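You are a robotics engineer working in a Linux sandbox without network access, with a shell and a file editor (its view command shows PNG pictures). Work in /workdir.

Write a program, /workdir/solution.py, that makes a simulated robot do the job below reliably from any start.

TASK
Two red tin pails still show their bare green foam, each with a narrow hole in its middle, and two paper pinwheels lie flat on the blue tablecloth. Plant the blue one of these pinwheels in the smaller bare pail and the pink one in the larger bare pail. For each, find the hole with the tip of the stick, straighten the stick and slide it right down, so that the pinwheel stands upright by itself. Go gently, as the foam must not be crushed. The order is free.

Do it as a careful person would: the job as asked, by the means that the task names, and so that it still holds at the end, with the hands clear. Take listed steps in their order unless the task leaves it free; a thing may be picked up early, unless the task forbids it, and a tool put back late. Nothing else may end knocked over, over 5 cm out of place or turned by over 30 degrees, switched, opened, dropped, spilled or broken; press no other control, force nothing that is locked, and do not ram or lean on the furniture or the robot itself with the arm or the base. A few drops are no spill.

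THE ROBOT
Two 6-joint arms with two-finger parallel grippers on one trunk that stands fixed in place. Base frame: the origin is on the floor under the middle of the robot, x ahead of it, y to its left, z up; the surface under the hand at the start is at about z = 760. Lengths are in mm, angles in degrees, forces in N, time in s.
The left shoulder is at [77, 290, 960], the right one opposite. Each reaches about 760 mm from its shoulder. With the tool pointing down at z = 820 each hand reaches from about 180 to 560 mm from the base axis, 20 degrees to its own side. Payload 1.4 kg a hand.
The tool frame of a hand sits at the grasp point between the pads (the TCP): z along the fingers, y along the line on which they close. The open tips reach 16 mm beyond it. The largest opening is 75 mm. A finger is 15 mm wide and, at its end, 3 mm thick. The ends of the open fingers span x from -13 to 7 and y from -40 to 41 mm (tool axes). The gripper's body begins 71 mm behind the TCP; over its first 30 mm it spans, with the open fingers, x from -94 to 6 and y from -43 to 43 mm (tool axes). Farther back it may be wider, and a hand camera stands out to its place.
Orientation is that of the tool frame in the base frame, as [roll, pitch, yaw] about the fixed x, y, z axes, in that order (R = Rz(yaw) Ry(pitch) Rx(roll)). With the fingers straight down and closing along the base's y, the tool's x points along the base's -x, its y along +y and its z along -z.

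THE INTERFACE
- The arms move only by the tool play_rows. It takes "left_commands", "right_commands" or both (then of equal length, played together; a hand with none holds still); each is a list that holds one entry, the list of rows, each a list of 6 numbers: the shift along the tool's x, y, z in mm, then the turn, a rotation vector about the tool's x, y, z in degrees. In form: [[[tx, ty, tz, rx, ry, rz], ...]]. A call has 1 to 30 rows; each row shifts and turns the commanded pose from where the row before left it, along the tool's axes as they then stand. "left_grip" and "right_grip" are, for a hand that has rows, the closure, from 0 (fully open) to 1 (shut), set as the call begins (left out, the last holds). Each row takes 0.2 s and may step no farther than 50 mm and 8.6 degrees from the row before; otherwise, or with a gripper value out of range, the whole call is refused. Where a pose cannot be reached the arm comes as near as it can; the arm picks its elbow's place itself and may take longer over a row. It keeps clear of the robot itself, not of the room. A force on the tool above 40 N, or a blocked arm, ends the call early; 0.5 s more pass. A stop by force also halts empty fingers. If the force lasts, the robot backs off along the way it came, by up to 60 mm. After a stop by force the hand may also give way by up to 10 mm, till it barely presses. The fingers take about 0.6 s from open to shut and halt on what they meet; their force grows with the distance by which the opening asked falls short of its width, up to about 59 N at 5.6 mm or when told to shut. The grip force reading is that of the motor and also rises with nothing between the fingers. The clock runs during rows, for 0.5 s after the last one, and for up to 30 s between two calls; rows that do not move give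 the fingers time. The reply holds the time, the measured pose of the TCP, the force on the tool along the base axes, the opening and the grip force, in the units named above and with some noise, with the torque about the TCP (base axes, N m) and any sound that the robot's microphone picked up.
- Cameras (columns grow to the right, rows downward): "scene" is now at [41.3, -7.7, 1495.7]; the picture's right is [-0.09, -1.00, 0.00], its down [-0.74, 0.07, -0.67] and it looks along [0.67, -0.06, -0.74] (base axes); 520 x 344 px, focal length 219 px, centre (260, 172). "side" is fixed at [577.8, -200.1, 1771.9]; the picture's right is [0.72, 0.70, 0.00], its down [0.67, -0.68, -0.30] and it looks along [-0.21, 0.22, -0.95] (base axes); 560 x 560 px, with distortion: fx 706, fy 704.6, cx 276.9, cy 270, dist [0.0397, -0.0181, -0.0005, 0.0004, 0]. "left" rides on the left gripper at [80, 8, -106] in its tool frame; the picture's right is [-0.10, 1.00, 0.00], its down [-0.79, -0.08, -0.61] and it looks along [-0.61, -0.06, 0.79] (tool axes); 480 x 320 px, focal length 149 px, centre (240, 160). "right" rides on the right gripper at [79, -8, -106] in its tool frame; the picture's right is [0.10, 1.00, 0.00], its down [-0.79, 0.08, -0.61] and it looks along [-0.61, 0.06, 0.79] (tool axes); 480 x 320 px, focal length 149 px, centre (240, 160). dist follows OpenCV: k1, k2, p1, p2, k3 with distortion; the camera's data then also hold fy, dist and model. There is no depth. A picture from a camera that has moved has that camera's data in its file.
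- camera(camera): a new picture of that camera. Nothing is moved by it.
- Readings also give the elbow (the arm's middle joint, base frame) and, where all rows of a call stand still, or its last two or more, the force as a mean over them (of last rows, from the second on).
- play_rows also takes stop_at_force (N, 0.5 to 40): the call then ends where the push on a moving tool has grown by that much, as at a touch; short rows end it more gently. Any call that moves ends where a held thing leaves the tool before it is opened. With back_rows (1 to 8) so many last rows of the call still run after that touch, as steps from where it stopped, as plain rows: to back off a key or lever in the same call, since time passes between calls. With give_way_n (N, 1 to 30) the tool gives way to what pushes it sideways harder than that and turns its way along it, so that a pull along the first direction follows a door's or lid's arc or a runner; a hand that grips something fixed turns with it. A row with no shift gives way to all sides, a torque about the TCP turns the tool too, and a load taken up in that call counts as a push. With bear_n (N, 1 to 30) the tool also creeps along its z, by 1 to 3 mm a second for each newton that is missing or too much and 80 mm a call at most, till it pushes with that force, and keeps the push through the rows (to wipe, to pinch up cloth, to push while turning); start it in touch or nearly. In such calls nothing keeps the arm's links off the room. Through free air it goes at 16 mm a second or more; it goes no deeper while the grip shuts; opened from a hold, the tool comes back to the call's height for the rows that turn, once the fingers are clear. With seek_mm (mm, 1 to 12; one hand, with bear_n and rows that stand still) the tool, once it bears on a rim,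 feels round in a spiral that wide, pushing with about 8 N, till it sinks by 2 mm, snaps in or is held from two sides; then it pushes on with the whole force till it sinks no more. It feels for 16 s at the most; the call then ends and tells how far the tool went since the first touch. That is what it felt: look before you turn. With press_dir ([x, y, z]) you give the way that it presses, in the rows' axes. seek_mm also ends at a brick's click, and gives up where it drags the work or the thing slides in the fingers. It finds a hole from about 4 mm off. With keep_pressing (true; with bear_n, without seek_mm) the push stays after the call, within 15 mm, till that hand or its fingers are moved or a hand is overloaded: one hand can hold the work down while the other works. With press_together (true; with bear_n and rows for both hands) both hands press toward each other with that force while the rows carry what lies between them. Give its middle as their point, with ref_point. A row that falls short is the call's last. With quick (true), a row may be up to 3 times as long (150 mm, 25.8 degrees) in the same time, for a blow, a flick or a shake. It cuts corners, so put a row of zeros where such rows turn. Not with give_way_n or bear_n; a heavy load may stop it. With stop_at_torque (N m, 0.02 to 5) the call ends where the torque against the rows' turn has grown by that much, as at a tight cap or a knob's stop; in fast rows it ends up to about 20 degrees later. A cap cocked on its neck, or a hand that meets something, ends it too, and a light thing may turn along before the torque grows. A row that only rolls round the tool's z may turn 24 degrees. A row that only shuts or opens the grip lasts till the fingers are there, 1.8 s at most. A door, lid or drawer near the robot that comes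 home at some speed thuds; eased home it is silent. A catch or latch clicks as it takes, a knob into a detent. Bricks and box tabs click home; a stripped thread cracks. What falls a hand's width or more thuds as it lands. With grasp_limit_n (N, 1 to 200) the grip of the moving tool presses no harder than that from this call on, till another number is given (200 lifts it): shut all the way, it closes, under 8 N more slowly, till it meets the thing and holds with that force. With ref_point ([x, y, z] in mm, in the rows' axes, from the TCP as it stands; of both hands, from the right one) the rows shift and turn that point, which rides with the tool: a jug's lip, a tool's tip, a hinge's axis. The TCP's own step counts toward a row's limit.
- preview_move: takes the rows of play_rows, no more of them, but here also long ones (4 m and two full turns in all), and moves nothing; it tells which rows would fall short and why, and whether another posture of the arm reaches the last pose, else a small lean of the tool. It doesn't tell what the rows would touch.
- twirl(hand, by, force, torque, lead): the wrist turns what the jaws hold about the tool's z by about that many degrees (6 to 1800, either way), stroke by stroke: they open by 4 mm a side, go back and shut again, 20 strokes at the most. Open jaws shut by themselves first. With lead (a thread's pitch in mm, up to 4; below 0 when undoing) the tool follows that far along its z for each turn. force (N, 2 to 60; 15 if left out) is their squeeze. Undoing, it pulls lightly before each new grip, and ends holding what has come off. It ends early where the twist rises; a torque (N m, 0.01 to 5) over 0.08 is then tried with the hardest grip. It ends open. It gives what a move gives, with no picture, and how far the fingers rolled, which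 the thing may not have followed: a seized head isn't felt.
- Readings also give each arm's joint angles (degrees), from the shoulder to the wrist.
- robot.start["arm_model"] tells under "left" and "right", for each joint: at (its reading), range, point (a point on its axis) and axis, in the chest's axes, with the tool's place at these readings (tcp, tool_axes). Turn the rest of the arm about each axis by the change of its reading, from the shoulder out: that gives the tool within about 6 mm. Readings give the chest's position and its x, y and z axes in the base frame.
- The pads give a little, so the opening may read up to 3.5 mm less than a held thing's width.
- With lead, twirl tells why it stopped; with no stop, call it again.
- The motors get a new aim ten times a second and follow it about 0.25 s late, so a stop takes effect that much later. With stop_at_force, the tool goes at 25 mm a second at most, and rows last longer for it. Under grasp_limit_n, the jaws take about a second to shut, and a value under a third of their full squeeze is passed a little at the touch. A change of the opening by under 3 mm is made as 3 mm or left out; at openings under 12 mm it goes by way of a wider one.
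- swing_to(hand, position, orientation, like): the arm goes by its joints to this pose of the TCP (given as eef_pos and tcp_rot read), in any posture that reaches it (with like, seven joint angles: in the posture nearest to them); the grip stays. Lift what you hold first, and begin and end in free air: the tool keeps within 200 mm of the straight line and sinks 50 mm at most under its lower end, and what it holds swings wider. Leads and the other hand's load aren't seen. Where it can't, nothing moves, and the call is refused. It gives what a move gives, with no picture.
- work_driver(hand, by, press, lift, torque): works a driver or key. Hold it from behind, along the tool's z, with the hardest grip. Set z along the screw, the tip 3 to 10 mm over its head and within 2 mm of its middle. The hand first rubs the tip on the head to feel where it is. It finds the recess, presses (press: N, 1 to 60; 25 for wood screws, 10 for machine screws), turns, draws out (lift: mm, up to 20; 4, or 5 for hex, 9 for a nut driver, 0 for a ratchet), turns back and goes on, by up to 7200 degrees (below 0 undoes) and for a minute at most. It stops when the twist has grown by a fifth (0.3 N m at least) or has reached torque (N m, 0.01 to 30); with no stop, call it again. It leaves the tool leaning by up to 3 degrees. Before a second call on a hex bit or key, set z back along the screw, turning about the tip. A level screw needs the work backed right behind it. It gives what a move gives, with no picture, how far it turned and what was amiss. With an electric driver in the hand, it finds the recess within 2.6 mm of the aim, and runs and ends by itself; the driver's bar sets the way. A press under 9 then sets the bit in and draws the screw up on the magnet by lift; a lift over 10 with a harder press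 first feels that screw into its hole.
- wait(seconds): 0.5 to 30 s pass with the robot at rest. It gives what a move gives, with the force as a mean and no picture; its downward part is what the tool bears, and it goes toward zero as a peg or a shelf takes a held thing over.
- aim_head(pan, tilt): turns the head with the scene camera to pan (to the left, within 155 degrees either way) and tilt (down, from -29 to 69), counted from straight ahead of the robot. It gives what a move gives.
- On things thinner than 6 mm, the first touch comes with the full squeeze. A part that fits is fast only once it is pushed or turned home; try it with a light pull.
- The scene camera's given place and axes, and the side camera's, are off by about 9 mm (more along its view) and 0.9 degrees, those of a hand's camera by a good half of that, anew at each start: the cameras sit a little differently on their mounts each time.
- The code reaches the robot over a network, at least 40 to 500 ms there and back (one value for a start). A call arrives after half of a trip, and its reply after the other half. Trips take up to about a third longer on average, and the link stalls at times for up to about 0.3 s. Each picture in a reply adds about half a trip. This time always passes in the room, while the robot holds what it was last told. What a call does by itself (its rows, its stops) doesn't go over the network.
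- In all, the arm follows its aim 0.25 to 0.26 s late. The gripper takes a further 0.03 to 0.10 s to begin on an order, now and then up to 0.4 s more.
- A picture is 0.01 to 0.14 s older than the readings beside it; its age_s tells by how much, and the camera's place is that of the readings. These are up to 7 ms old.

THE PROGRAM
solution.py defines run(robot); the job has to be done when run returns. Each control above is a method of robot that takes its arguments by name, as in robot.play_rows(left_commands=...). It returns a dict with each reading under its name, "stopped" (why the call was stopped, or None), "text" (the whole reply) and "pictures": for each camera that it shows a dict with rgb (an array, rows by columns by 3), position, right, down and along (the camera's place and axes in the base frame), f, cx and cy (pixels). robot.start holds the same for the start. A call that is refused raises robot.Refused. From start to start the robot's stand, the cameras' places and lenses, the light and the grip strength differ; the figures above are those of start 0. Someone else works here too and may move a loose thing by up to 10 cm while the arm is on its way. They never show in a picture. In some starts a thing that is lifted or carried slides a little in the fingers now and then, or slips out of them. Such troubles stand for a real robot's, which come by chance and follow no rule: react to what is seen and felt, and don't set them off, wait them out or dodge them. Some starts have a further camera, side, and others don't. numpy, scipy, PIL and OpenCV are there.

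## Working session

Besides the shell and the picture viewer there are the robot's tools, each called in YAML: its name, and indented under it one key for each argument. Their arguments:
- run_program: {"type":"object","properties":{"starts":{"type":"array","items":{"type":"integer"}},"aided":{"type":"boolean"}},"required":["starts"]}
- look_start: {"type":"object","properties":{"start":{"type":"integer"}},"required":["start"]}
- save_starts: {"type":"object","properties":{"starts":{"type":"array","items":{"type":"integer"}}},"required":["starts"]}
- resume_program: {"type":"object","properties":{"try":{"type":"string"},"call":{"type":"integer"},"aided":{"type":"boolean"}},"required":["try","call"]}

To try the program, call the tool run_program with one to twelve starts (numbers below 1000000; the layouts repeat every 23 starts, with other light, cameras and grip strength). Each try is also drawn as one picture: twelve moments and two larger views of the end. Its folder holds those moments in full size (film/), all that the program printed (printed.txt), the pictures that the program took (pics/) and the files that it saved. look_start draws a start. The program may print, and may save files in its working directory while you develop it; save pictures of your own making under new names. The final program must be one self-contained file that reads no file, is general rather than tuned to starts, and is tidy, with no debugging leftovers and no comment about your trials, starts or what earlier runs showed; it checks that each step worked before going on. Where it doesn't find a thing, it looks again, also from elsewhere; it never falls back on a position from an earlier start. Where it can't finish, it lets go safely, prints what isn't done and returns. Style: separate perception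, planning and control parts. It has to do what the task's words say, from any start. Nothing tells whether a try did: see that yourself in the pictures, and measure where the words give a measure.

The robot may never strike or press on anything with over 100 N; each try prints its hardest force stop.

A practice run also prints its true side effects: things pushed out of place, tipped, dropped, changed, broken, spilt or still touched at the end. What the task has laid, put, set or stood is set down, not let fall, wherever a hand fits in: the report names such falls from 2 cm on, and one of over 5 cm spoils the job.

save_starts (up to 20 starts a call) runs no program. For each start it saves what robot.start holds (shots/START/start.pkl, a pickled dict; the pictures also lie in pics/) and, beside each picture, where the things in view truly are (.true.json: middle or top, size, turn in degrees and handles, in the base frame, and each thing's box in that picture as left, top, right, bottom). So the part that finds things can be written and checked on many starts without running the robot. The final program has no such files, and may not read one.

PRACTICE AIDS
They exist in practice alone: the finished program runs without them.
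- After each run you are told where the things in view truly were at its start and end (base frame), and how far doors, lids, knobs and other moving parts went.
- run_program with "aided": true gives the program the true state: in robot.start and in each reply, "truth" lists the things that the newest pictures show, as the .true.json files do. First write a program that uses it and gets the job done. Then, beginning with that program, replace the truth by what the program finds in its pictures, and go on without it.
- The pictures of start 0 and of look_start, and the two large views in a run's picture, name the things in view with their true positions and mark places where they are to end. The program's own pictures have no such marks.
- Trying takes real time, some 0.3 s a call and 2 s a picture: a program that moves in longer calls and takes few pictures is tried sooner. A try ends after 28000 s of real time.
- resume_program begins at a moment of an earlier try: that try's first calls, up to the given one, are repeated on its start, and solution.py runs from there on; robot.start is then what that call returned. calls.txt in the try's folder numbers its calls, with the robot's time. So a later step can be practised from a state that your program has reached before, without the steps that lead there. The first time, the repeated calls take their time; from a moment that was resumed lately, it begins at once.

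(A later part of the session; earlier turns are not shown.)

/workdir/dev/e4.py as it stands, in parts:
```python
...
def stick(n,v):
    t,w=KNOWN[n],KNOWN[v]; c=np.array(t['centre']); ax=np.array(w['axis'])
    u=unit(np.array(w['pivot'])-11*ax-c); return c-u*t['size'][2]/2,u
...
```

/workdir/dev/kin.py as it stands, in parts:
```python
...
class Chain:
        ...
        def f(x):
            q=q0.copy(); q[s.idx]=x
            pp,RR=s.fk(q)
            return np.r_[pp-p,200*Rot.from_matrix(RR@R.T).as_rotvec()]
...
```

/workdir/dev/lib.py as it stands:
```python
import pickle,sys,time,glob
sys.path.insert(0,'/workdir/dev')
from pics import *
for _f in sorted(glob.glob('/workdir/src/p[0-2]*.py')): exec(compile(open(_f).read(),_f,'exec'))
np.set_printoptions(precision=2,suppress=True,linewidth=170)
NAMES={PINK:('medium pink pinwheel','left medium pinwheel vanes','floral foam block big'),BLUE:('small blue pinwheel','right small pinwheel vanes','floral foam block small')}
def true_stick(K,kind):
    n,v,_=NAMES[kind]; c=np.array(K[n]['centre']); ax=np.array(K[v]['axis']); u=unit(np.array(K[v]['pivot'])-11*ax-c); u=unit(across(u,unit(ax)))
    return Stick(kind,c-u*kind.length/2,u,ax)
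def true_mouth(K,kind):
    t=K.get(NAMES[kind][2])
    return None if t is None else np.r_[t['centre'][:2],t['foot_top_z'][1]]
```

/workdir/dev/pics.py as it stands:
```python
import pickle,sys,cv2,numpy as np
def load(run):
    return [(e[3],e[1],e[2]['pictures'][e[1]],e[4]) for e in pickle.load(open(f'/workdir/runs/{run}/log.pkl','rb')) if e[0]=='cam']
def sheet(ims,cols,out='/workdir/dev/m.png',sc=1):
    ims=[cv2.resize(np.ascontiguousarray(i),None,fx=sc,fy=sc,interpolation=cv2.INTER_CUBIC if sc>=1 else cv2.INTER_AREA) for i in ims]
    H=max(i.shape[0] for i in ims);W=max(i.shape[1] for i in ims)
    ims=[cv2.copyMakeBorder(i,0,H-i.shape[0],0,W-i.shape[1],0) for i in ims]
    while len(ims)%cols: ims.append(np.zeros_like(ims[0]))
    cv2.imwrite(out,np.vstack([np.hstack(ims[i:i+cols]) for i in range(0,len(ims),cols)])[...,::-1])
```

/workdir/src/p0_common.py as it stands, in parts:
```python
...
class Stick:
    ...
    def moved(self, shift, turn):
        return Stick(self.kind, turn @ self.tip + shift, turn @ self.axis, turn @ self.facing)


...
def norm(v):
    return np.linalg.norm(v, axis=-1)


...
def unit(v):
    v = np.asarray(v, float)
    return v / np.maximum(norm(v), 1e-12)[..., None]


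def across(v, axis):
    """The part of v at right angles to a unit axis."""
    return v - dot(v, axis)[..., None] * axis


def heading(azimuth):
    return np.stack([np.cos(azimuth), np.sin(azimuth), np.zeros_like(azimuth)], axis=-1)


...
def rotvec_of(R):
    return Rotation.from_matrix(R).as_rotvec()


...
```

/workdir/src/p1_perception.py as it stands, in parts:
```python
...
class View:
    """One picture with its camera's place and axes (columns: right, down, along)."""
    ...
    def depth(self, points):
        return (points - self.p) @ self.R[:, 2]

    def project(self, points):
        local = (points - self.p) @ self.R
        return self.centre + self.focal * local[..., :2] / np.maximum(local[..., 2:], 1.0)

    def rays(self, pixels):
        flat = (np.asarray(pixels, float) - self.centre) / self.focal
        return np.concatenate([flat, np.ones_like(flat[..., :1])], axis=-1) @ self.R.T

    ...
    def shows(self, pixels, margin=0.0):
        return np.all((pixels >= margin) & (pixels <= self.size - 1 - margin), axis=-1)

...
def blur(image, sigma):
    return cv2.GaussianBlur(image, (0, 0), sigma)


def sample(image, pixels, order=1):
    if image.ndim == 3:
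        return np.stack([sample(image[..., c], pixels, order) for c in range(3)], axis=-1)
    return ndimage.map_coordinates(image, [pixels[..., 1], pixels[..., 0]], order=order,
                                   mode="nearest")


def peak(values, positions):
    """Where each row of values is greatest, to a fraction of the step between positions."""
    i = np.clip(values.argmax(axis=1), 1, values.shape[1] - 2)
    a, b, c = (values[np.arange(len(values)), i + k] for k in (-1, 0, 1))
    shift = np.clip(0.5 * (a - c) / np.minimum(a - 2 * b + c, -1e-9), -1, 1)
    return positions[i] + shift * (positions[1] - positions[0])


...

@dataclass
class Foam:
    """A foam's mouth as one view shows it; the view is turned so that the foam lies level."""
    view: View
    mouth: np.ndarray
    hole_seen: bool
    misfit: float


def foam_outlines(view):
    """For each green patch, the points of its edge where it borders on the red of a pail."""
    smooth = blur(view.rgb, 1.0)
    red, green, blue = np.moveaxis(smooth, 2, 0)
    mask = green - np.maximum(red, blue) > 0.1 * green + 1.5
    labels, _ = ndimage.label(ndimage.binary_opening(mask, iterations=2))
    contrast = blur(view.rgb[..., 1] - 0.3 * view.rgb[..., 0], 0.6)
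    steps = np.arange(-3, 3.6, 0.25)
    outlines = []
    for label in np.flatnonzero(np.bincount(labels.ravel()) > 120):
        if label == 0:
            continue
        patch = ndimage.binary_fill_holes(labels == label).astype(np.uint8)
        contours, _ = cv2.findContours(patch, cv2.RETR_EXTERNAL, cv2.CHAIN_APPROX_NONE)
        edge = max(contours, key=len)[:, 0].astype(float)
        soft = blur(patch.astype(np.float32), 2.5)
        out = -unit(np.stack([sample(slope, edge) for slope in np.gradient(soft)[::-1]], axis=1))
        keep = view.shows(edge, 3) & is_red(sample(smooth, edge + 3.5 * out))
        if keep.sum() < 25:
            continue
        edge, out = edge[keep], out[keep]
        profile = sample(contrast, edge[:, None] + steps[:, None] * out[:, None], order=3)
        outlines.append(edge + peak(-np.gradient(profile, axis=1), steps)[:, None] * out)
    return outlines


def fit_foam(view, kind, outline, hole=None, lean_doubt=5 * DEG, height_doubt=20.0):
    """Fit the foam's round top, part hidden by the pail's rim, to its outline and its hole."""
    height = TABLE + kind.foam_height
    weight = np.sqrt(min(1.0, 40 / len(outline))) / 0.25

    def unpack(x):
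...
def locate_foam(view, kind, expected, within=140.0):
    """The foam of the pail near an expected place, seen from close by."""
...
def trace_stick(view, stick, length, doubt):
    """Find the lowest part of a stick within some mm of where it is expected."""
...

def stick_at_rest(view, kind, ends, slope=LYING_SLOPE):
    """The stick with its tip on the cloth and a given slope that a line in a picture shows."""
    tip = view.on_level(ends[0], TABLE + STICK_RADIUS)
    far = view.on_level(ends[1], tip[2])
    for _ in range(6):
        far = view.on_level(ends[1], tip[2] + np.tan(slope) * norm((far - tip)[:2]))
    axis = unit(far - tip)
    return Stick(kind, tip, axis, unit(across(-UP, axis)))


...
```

View /workdir/dev/m.png

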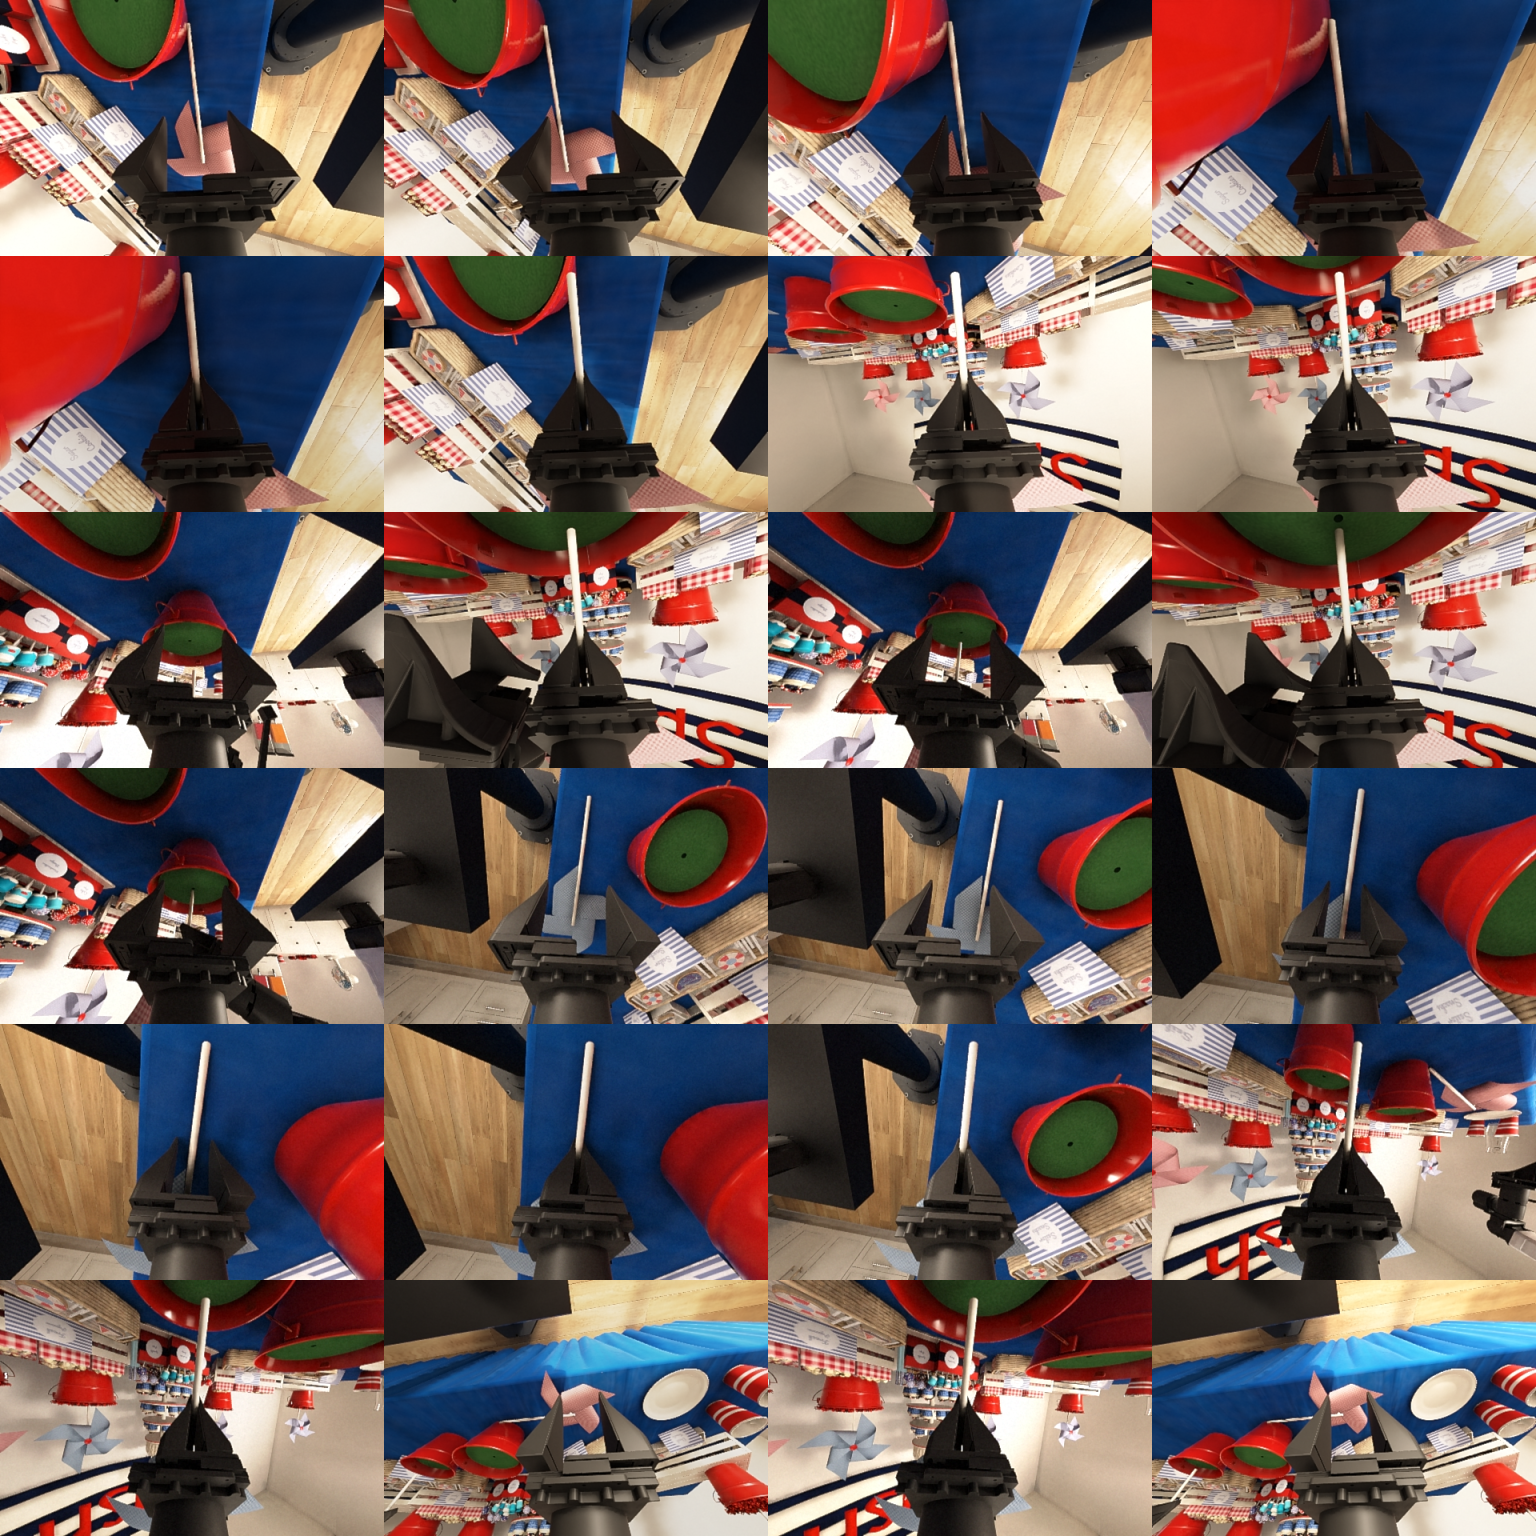

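View /workdir/start0/pics/000_scene.png

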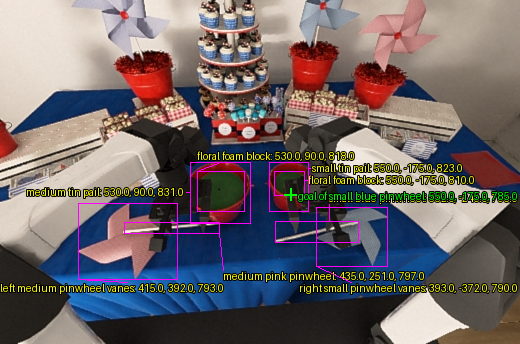

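```bash
cd /workdir; cat dev/e2.py dev/e3.py; cat runs/005_start0/calls.txt | cut -c1-200; python3 - <<'E'
import json
for t in json.load(open('shots/0/pics/000_scene.true.json'))['things']: print(str(t)[:420])
E
cat shots/0/pics/000_left.json; ls runs/007_start0 runs/007_start0/pics runs/006_start0/pics
```

```text
def run(robot):
    log=[]; L=Arm(robot,'left',log); R=Arm(robot,'right',log)
    D=frame([0,0,-1],[-1,0,0])
    try:
        L.swing([250,400,1010],D)
        robot.aim_head(pan=-15,tilt=52)
        c=np.array([382,-240,793.]); u=unit([0.087,-0.996,0.178]); tip=c-145*u
        n=unit(UP-u*(u@UP)); p=np.radians(30)
        z=-n*np.cos(p)-u*np.sin(p); G=frame(z,-u); g=tip+110*u
        R.swing(g-z*150,G); snap(robot,log,'right')
        R.move(g-z*50,grip=0.4); snap(robot,log,'right')
        R.move(g,step=8); snap(robot,log,'right')
        R.move(g,grip=1,hold=5); snap(robot,log,'right')
        R.move(g+[0,0,80],step=8); snap(robot,log,'right','scene')
        a=np.radians(35); V=frame([np.cos(a)*np.cos(p),np.sin(a)*np.cos(p),-np.sin(p)],-UP)
        R.move([420,-260,1010],V); snap(robot,log,'right','scene')
        R.move([550,-175,1020],V)
        R.move([550,-175,985],V,step=5)
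        Ro=frame([0.45,-0.5,-1],[-1,1,0]); 
        L.swing(np.array([380,10,1040])-Ro@[80,8,-106],Ro)
        snap(robot,log,'right','left','scene','side')
        for d in ([0,0,1],[1,0,0],[0,1,0]):
            for sg in (1,-1,-1,1):
                for k in range(3): R.move(R.cp+np.array(d)*sg*2.5,tag=str(d[0]*sg)+str(d[1]*sg)+str(d[2]*sg))
        R.read(robot.wait(seconds=5)); R.note('wait')
        R.read(robot.wait(seconds=20)); R.note('wait')
    finally:
        pickle.dump(log,open('log.pkl','wb'))
def run(robot):
    log=[]; L=Arm(robot,'left',log); R=Arm(robot,'right',log)
    p=np.radians(30);a=np.radians(35); V=frame([np.cos(a)*np.cos(p),np.sin(a)*np.cos(p),-np.sin(p)],-UP)
    R.cp,R.cR=np.array([550,-175,985.]),V
    try:
        Ro=frame([0.45,-0.9,-0.1],-UP)
        L.swing(np.array([380,60,1060])-Ro@[80,8,-106],Ro)
        snap(robot,log,'left')
        Ro=frame([0.45,-0.9,0.0],-UP)
        L.swing(np.array([330,0,960])-Ro@[80,8,-106],Ro)
        snap(robot,log,'left')
    except robot.Refused as e: print(e)
    finally:
        pickle.dump(log,open('log.pkl','wb'))
1 1.5 s swing_to
2 2.9 s aim_head
3 4.3 s swing_to
4 4.6 s camera
5 7.0 s play_rows
6 7.3 s camera
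7 9.6 s play_rows
8 9.9 s camera
9 12.4 s play_rows
10 12.7 s camera
11 15.7 s play_rows
12 16.0 s camera
13 16.5 s camera
14 22.9 s play_rows
15 23.3 s camera
16 23.8 s camera
17 26.9 s play_rows
18 29.2 s play_rows
19 31.0 s swing_to
20 31.3 s camera
21 31.8 s camera
22 32.2 s camera
23 32.7 s camera
24 33.8 s play_rows
25 34.9 s play_rows
26 35.8 s play_rows
27 36.8 s play_rows
28 37.8 s play_rows
29 38.8 s play_rows
30 39.8 s play_rows
31 40.8 s play_rows
32 41.8 s play_rows
33 42.8 s play_rows
34 43.9 s play_rows
35 44.8 s play_rows
36 45.8 s play_rows
37 46.8 s play_rows
38 47.8 s play_rows
39 48.8 s play_rows
40 49.8 s play_rows
41 50.8 s play_rows
42 51.8 s play_rows
43 52.8 s play_rows
44 53.8 s play_rows
45 54.8 s play_rows
46 55.8 s play_rows
47 57.0 s play_rows
48 58.0 s play_rows
49 59.0 s play_rows
50 60.0 s play_rows
51 61.0 s play_rows
52 62.0 s play_rows
53 63.0 s play_rows
54 64.0 s play_rows
55 65.0 s play_rows
56 66.0 s play_rows
57 67.0 s play_rows
58 68.0 s play_rows
59 69.1 s play_rows
60 74.9 s wait
61 95.7 s wait
{'name': 'small blue pinwheel', 'centre': [382.0, -240.0, 793.0], 'size': [8.0, 8.0, 290.0], 'yaw': 5.0, 'tilt': 80, 'foot_top_z': [764.0, 823.0], 'box': [275, 221, 358, 242]}
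{'name': 'small right foam hole', 'top': [550.0, -175.0, 785.0], 'size': [9.0, 9.0], 'yaw': -90.0}
{'name': 'medium pink pinwheel', 'centre': [435.0, 251.0, 797.0], 'size': [8.0, 8.0, 310.0], 'yaw': -172.0, 'tilt': 80, 'foot_top_z': [766.0, 828.0], 'box': [124, 222, 219, 233]}
{'name': 'floral foam block', 'centre': [530.0, 90.0, 818.0], 'size': [179.0, 179.0, 107.0], 'yaw': -88.0, 'tilt': 0, 'foot_top_z': [765.0, 872.0], 'box': [197, 171, 244, 211]}
{'name': 'medium tin pail', 'centre': [530.0, 90.0, 831.0], 'size': [218.0, 214.0, 143.0], 'yaw': -90.0, 'tilt': 0, 'foot_top_z': [760.0, 903.0], 'box': [190, 162, 250, 223]}
{'name': 'right small pinwheel vanes', 'centre': [393.0, -372.0, 790.0], 'moves': 'turns', 'axis': [0.02, -0.18, -0.98], 'pivot': [393.0, -369.0, 805.0], 'now': 7.3, 'shut_open': [0.0, 360.0], 'box': [316, 207, 387, 266]}
{'name': 'floral foam block', 'centre': [550.0, -175.0, 810.0], 'size': [132.0, 132.0, 90.0], 'yaw': -90.0, 'tilt': 0, 'foot_top_z': [765.0, 855.0], 'box': [274, 171, 304, 195]}
{'name': 'small tin pail', 'centre': [550.0, -175.0, 823.0], 'size': [170.0, 162.0, 126.0], 'yaw': -90.0, 'tilt': 0, 'foot_top_z': [760.0, 885.0], 'box': [269, 162, 308, 211]}
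{'name': 'left medium pail handle', 'centre': [578.0, 90.0, 828.0], 'handles': [[612.0, 90.0, 791.0]], 'moves': 'turns', 'axis': [0.0, -1.0, 0.0], 'pivot': [530.0, 90.0, 882.0], 'now': -0.0, 'shut_open': [0.0, 276.0]}
{'name': 'left medium pinwheel vanes', 'centre': [415.0, 392.0, 793.0], 'moves': 'turns', 'axis': [-0.06, 0.17, -0.98], 'pivot': [416.0, 390.0, 810.0], 'now': 9.2, 'shut_open': [0.0, 360.0], 'box': [78, 203, 177, 279]}
{'name': 'right small pail handle', 'centre': [591.0, -175.0, 827.0], 'handles': [[621.0, -175.0, 799.0]], 'moves': 'turns', 'axis': [0.0, -1.0, 0.0], 'pivot': [550.0, -175.0, 865.0], 'now': -0.0, 'shut_open': [0.0, 266.0]}
{"position": [224.8, 144.4, 1121.5], "right": [0.1005, 0.9949, 0.0026], "down": [0.7833, -0.0806, 0.6164], "along": [0.6135, -0.06, -0.7874], "f": 148.8, "cx": 240.0, "cy": 160.0, "age_s": 0.016}runs/006_start0/pics:
034_right.json
034_right.png
035_left.json
035_left.png
042_right.json
042_right.png
043_left.json
043_left.png
049_right.json
049_right.png
050_left.json
050_left.png
053_right.json
053_right.png
054_left.json
054_left.png

runs/007_start0:
calls.txt
film
film.png
log.pkl
pics
printed.txt
solution.py

runs/007_start0/pics:
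124_right.json
124_right.png
125_left.json
125_left.png
```

```bash
cd /workdir; cat > dev/t5.py <<'E'
from lib import *
def draw(v,foam,tr,sc=4,half=45,c=None):
    im=cv2.resize(np.clip(v.rgb*1.5,0,255).astype(np.uint8),None,fx=sc,fy=sc,interpolation=cv2.INTER_CUBIC)
    P=lambda x:tuple(np.round((x+0.5)*sc-0.5).astype(int).tolist())
    if foam is not None:
        for r,n in((kind.pail.foam_radius,200),(4.5,16)):
            for x in foam.view.project(foam.mouth+r*heading(np.linspace(0,6.283,n))): cv2.circle(im,P(x),0,(255,255,0),1)
        c=foam.view.project(foam.mouth)
    if tr is not None:
        cv2.line(im,P(tr.ends[0]),P(tr.ends[1]),(255,0,255),1); c=tr.ends[0] if c is None else c
    if c is None: c=np.array([240,45.])
    c=np.clip(c,[2*half,half],v.size-[2*half,half]).astype(int)
    return im[(c[1]-half)*sc:(c[1]+half)*sc,(c[0]-2*half)*sc:(c[0]+2*half)*sc]
if __name__=='__main__':
  ims=[]
  for s in range(1,7):
    n=0
    for t,c,p,K in load(f'009_start{s}'):
        if t=='survey': n+=1
        if t in('hov10',):
            kind=PINK if n==1 else BLUE; own=(c=='left')==(kind is PINK)
            if not own and not (kind is PINK and s in(3,6)): continue
            v=View.of(p); m=true_mouth(K,kind); t0=time.time(); f=locate_foam(v,kind.pail,m); t1=time.time()
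            ts=true_stick(K,kind); tr=None
            if f is not None:
                st=ts.moved(f.mouth-m,np.eye(3)); tr=trace_stick(f.view,st,70,10)
                print(s,t,c,own,f'{t1-t0:.1f} {time.time()-t1:.1f}',f.hole_seen,round(f.misfit,2),f.mouth-m,rotvec_of(f.view.R@v.R.T)/DEG,None if tr is None else (tr.tip_seen,round(tr.cover,2),round(tr.thickness,2)),ts.tip-m)
            else: print(s,t,c,own,None)
            ims.append(draw(v,f,tr,sc=3))
  sheet(ims,3)
E
cd dev; python3 t5.py
```

```text
1 hov10 left True 0.1 0.0 True 0.13 [ 6.33 -6.32 -5.2 ] [ 0.97 -1.01 -0.  ] (True, np.float64(0.76), np.float64(1.05)) [ 2.12 -0.36 12.14]
1 hov10 right True 0.1 0.0 True 0.11 [-1.57 -2.51  3.51] [-2.55  1.64 -0.  ] (True, np.float64(0.83), np.float64(1.02)) [-0.29 -1.27 10.19]
2 hov10 left True 0.1 0.0 True 0.13 [-4.74 -2.84  4.76] [ 3.14 -0.75  0.  ] (True, np.float64(0.84), np.float64(1.0)) [ 1.05 -1.73  9.3 ]
2 hov10 right True 0.0 0.0 False 0.1 [ 8.24 -0.57 -0.01] [ 0.76 -0.39 -0.  ] (True, np.float64(0.77), np.float64(1.04)) [-1.17  0.12 10.44]
3 hov10 left True 0.1 0.0 True 0.13 [2.42 2.39 0.59] [ 2.64 -0.85  0.  ] (True, np.float64(0.87), np.float64(1.0)) [ 0.57 -1.69  9.26]
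3 hov10 right False 0.1 0.0 True 0.69 [-1.78  8.27 -6.07] [-5.51  1.63 -0.  ] (True, np.float64(0.87), np.float64(0.37)) [ 0.57 -1.69  9.26]
3 hov10 right True 0.1 0.0 True 0.13 [-1.    9.28  5.17] [-3.47  3.74 -0.  ] (True, np.float64(0.95), np.float64(1.0)) [ 1.54  0.33 11.05]
4 hov10 left True 0.1 0.0 True 0.19 [-2.07 -7.31  6.37] [4.23 1.48 0.  ] (True, np.float64(0.81), np.float64(1.04)) [-1.03 -0.49  9.14]
4 hov10 right True 0.1 0.0 True 0.24 [ 10.69  -2.28 -10.35] [-1.22 -6.11  0.  ] (True, np.float64(0.67), np.float64(0.63)) [ 0.47 -0.59  9.58]
5 hov10 left True 0.1 0.0 True 0.16 [ 7.21 -9.15  2.91] [1.73 2.17 0.  ] (True, np.float64(0.83), np.float64(1.0)) [ 1.19 -0.19 10.05]
5 hov10 right True 0.0 0.0 False 0.11 [ 6.95 -4.   -8.86] [ 2.34 -5.09  0.  ] (True, np.float64(0.77), np.float64(0.65)) [-0.15 -1.96 12.02]
6 hov10 left True 0.1 0.0 True 0.15 [ 2.66 -8.67  1.55] [ 0.2   1.32 -0.  ] (True, np.float64(0.81), np.float64(1.07)) [-0.11  1.23 10.04]
6 hov10 right False 0.1 0.0 True 0.57 [13.8  -4.09 -5.05] [-0.87 -3.34 -0.  ] (True, np.float64(0.78), np.float64(0.38)) [-0.11  1.23 10.04]
6 hov10 right True 0.1 0.0 True 0.14 [ 8.5   0.66 -2.38] [-2.39 -3.15  0.  ] (True, np.float64(0.77), np.float64(0.62)) [ 1.13  0.44 10.18]
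```

View /workdir/dev/m.png

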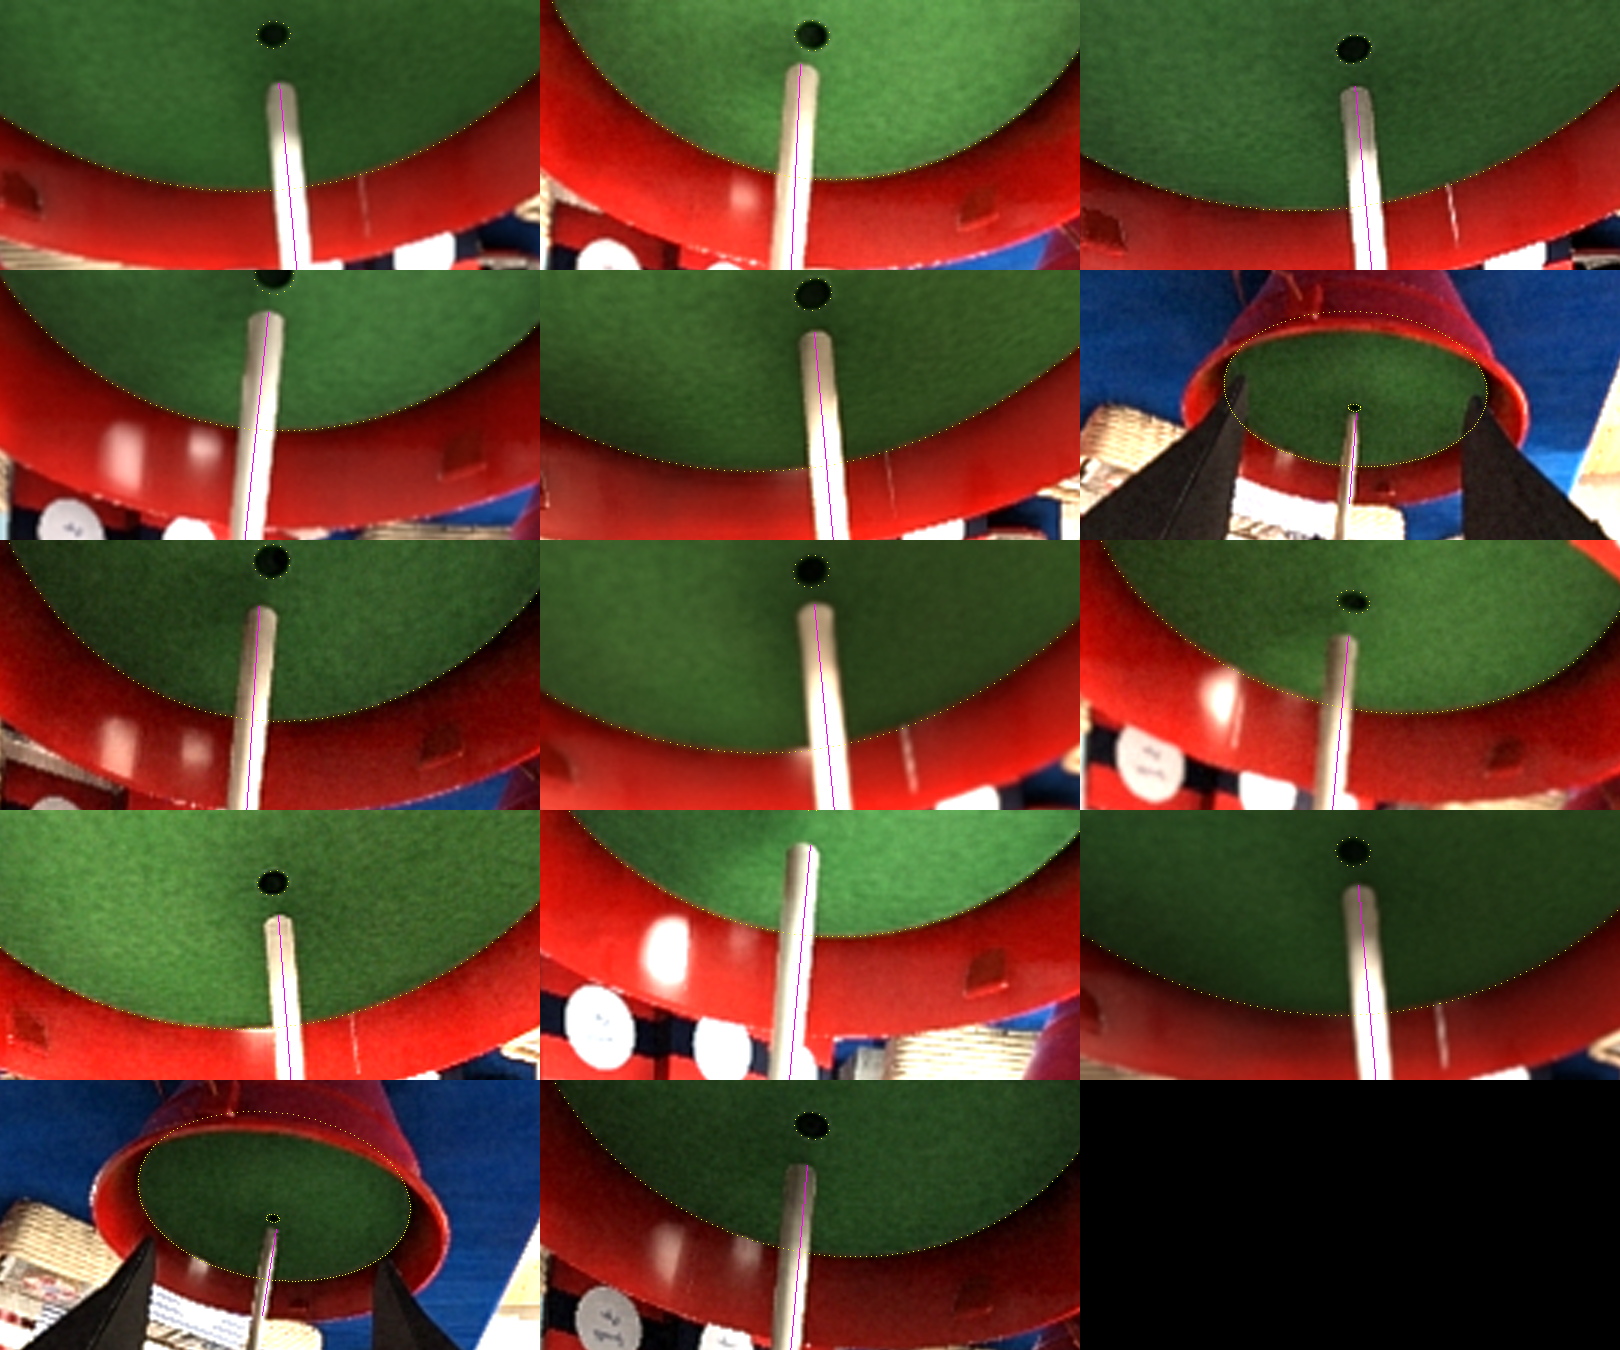

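```bash
cd /workdir/dev; python3 - <<'E'
from lib import *
for s,tag,cam,idx,row,c0 in((4,'hov10','right',1,None,None),(3,'hov10','right',0,None,None),(1,'hov10','left',0,None,None)):
    t,c,p,K=[e for e in load(f'009_start{s}') if e[0]==tag and e[1]==cam][idx]
    kind=(PINK,BLUE)[idx]; v=View.of(p); m=true_mouth(K,kind); f=locate_foam(v,kind.pail,m); tr=trace_stick(f.view,true_stick(K,kind).moved(f.mouth-m,np.eye(3)),70,10)
    way=unit(tr.ends[1]-tr.ends[0]); 
    for d in (6,30):
        x,y=np.round(tr.ends[0]+d*way).astype(int)
        print(s,cam,d); print(v.rgb[y,x-11:x+10].T.astype(int))
E
```

```text
4 right 6
[[ 41  40  42  42  44  55  62  73  84  94 109 119 127 112  74  50  44  42  41  45  45]
 [ 66  67  64  55  47  47  50  59  69  80  93 104 114 110  85  70  70  71  71  75  76]
 [ 28  29  29  25  22  29  35  42  50  61  72  82  91  82  50  31  28  28  29  32  32]]
4 right 30
[[111 106  99  91  91  96 104 109 128 162 184 202 207 197 155 107  82  85  86  87  86]
 [ 26  24  22  23  37  59  78  90 111 144 166 183 189 176 124  59  22  14  11  11  11]
 [ 19  17  15  14  27  45  60  70  90 121 143 159 165 155 107  47  13   8   6   6   5]]
3 right 6
[[ 30  33  32  29  29  28  30  29  41  76  92 149  77  33  30  30  32  30  31  34  32]
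 [ 47  47  48  47  45  41  44  39  40  67  76 137  73  41  44  46  49  48  50  51  50]
 [ 21  23  21  20  18  17  19  15  18  46  56 115  51  18  18  20  22  23  23  24  22]]
3 right 30
[[158 140 127 119 137 152 144 102 103 102 136 234 153  80  82  87  84  86  83  83  81]
 [121  99  83  76  95 110  99  62  73  84 118 207 117  33  23  24  18  23  23  24  21]
 [130 110  96  87 102 108  91  49  56  65  97 185  94  14   8  11   5   8   7   9   7]]
1 left 6
[[28 28 30 28 27 28 39 65 82 89 94 95 96 95 96 93 67 35 25 24 24]
 [53 53 54 52 49 46 50 67 79 85 89 91 90 88 88 88 68 46 42 44 46]
 [22 23 24 23 21 20 27 49 63 69 74 75 75 72 73 71 49 24 17 18 19]]
1 left 30
[[ 31  31  31  31  32  64 130 181 198 202 203 203 206 207 198 153  77  32  33  33  30]
 [ 53  54  55  52  48  72 132 182 200 206 208 208 210 210 200 155  84  46  51  53  52]
 [ 22  23  24  23  21  50 114 167 189 198 203 204 206 204 190 140  65  22  23  24  22]]
```

```bash
cd /workdir; python3 - <<'E'
s=open('src/p1_perception.py').read()
a=s.index('@dataclass\nclass Trace:'); b=s.index('def stick_at_rest')
new='''@dataclass
class Trace:
    """A stick in a picture: two pixels on its axis, the first at its visible lower end."""
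    ends: np.ndarray
    tip_seen: bool
    cover: float        # share of the expected length that stands out clearly

    def plane(self, view):
        return unit(np.cross(*view.rays(self.ends)))


class Strip:
    """The band of a picture in which a stick is expected, by rows along it and offsets across."""

    def __init__(self, view, pixels, depths):
        self.view, self.origin, self.way = view, pixels[0], unit(pixels[-1] - pixels[0])
        self.side = np.array([-self.way[1], self.way[0]])
        self.marks = norm(pixels - self.origin)
        self.rows = np.arange(0, self.marks[-1])
        self.share = self.rows / self.rows[-1] - 0.5
        self.scale = np.interp(self.rows, self.marks, view.focal / depths)
        slant = (self.origin - view.centre) @ self.side / view.focal
        self.half = STICK_RADIUS * self.scale * np.hypot(1, slant)
        self.white = blur(view.rgb.min(axis=2), 0.5)

    def pixels(self, rows, offsets):
        return self.origin + rows[..., None] * self.way + offsets[..., None] * self.side

    def read(self, image, offsets):
        return sample(image, self.pixels(self.rows, offsets))

    def ridge(self, offsets):
        """How much paler than both its sides a stick at these offsets would be, from 0 to 1."""
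        inner = sum(self.read(self.white, offsets + k * self.half) for k in (-0.45, 0, 0.45)) / 3
        outer = np.maximum(*(self.read(self.white, offsets + k * (self.half + 2)) for k in (-1, 1)))
        return (inner - outer) / (inner + 8)

    def palest_line(self, doubt):
        """Offsets of the straight line along which the ridge is strongest."""
        reach = doubt * self.scale.max() + 2
        offsets = np.arange(-reach, reach, 0.5)
        votes = np.clip(self.ridge(offsets[:, None] + 0 * self.rows), 0, 0.45)
        best, line = -1.0, None
        for slope in np.arange(-1, 1.001, 1 / len(self.rows)) * min(0.35 * self.rows[-1], 2 * reach):
            moved = np.arange(len(offsets))[:, None] + np.round(2 * slope * self.share).astype(int)
            score = np.take_along_axis(votes, np.clip(moved, 0, len(offsets) - 1), 0).sum(axis=1)
            if score.max() > best:
                best, line = score.max(), offsets[score.argmax()] + slope * self.share
        return line

    def centred(self, line, good):
        """Centre a line between the stick's edges, going by colour, which shade doesn't change."""
        rgb = self.view.rgb
        tint = unit(ndimage.uniform_filter1d(self.read(rgb, line), 5, axis=0) + 1e-3)
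        for _ in range(8):
            shown, strength = [], []
            for sign in (-1, 1):
                edge = line + sign * self.half
                ground = sum(self.read(rgb, edge + sign * k) for k in (2.5, 3.5)) / 2
                ground = across(ndimage.uniform_filter1d(ground, 3, axis=0), tint)
                mixed = sum(self.read(rgb, edge + k) for k in (-0.5, 0.5)) / 2
                shown.append(np.clip(dot(mixed, ground) / (dot(ground, ground) + 1), -0.3, 1.3))
                strength.append(norm(ground))
            shift = 1.4 * (shown[0] - shown[1])
            weight = good * np.minimum(np.minimum(*strength), 25) ** 2 + 1e-6
            weight /= 1 + ((shift - np.median(shift[good])) / 0.6) ** 2
            line = line + np.polyval(np.polyfit(self.share, shift, 1, w=np.sqrt(weight)), self.share)
        return line

    def end_near(self, line, row):
        """The row, to a fraction, at which the pale line begins."""
        rows = row + np.arange(-3, 3.1, 0.25)
        offsets = np.polyval(np.polyfit(self.rows, line, 1), rows)[:, None]
        pixels = self.pixels(rows[:, None], offsets + np.array([-0.3, 0, 0.3]) * self.half[row])
        return peak(np.gradient(sample(self.white, pixels, 3).mean(axis=1))[None], rows)[0]


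def trace_stick(view, stick, length, doubt):
    """Find the lowest part of a stick within some mm of where it is expected."""
    stations = np.arange(-doubt - 12, length, 1.0)
    points = stick.at(stations)
    pixels, depths = view.project(points), view.depth(points)
    keep = (depths > 30) & view.shows(pixels, 0.5)
    if keep.sum() < 25 or norm(pixels[keep][-1] - pixels[keep][0]) < 15:
        return None
    strip = Strip(view, pixels[keep], depths[keep])
    line = strip.palest_line(doubt)
    strength = strip.ridge(line)
    first = int(np.cumsum((np.clip(strength, 0, 0.4) - 0.17)[::-1])[::-1].argmax())
    good = (strength > 0.25) & (strip.rows > first + strip.half + 1)
    if good.sum() < 10:
        return None
    line = strip.centred(line, good)
    rows = np.array([strip.end_near(line, first), strip.rows[good][-1]])
    ends = strip.pixels(rows, np.polyval(np.polyfit(strip.rows, line, 1), rows))
    expected = np.sum(np.interp(strip.rows, strip.marks, stations[keep]) > 0)
    return Trace(ends, bool(first >= 2 and view.shows(ends[0], 2.5)), good.sum() / max(expected, 1))


'''
open('src/p1_perception.py','w').write(s[:a]+new+s[b:])
E
cd dev; sed -i 's/,round(tr.thickness,2)//' t5.py; python3 t5.py | cut -c1-150
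```

```text
1 hov10 left True 0.1 0.0 True 0.13 [ 6.33 -6.32 -5.2 ] [ 0.97 -1.01 -0.  ] (True, np.float64(0.84)) [ 2.12 -0.36 12.14]
1 hov10 right True 0.1 0.0 True 0.11 [-1.57 -2.51  3.51] [-2.55  1.64 -0.  ] (True, np.float64(0.9)) [-0.29 -1.27 10.19]
2 hov10 left True 0.1 0.0 True 0.13 [-4.74 -2.84  4.76] [ 3.14 -0.75  0.  ] (True, np.float64(0.88)) [ 1.05 -1.73  9.3 ]
2 hov10 right True 0.0 0.0 False 0.1 [ 8.24 -0.57 -0.01] [ 0.76 -0.39 -0.  ] (True, np.float64(0.81)) [-1.17  0.12 10.44]
3 hov10 left True 0.1 0.0 True 0.13 [2.42 2.39 0.59] [ 2.64 -0.85  0.  ] (True, np.float64(0.92)) [ 0.57 -1.69  9.26]
3 hov10 right False 0.1 0.0 True 0.69 [-1.78  8.27 -6.07] [-5.51  1.63 -0.  ] (True, np.float64(0.9)) [ 0.57 -1.69  9.26]
3 hov10 right True 0.1 0.0 True 0.13 [-1.    9.28  5.17] [-3.47  3.74 -0.  ] (True, np.float64(0.96)) [ 1.54  0.33 11.05]
4 hov10 left True 0.1 0.0 True 0.19 [-2.07 -7.31  6.37] [4.23 1.48 0.  ] (True, np.float64(0.83)) [-1.03 -0.49  9.14]
4 hov10 right True 0.1 0.0 True 0.24 [ 10.69  -2.28 -10.35] [-1.22 -6.11  0.  ] (True, np.float64(0.85)) [ 0.47 -0.59  9.58]
5 hov10 left True 0.1 0.0 True 0.16 [ 7.21 -9.15  2.91] [1.73 2.17 0.  ] (True, np.float64(0.85)) [ 1.19 -0.19 10.05]
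5 hov10 right True 0.1 0.0 False 0.11 [ 6.95 -4.   -8.86] [ 2.34 -5.09  0.  ] (True, np.float64(0.9)) [-0.15 -1.96 12.02]
6 hov10 left True 0.1 0.0 True 0.15 [ 2.66 -8.67  1.55] [ 0.2   1.32 -0.  ] (True, np.float64(0.84)) [-0.11  1.23 10.04]
6 hov10 right False 0.1 0.0 True 0.57 [13.8  -4.09 -5.05] [-0.87 -3.34 -0.  ] (True, np.float64(0.81)) [-0.11  1.23 10.04]
6 hov10 right True 0.1 0.0 True 0.14 [ 8.5   0.66 -2.38] [-2.39 -3.15  0.  ] (True, np.float64(0.88)) [ 1.13  0.44 10.18]
```

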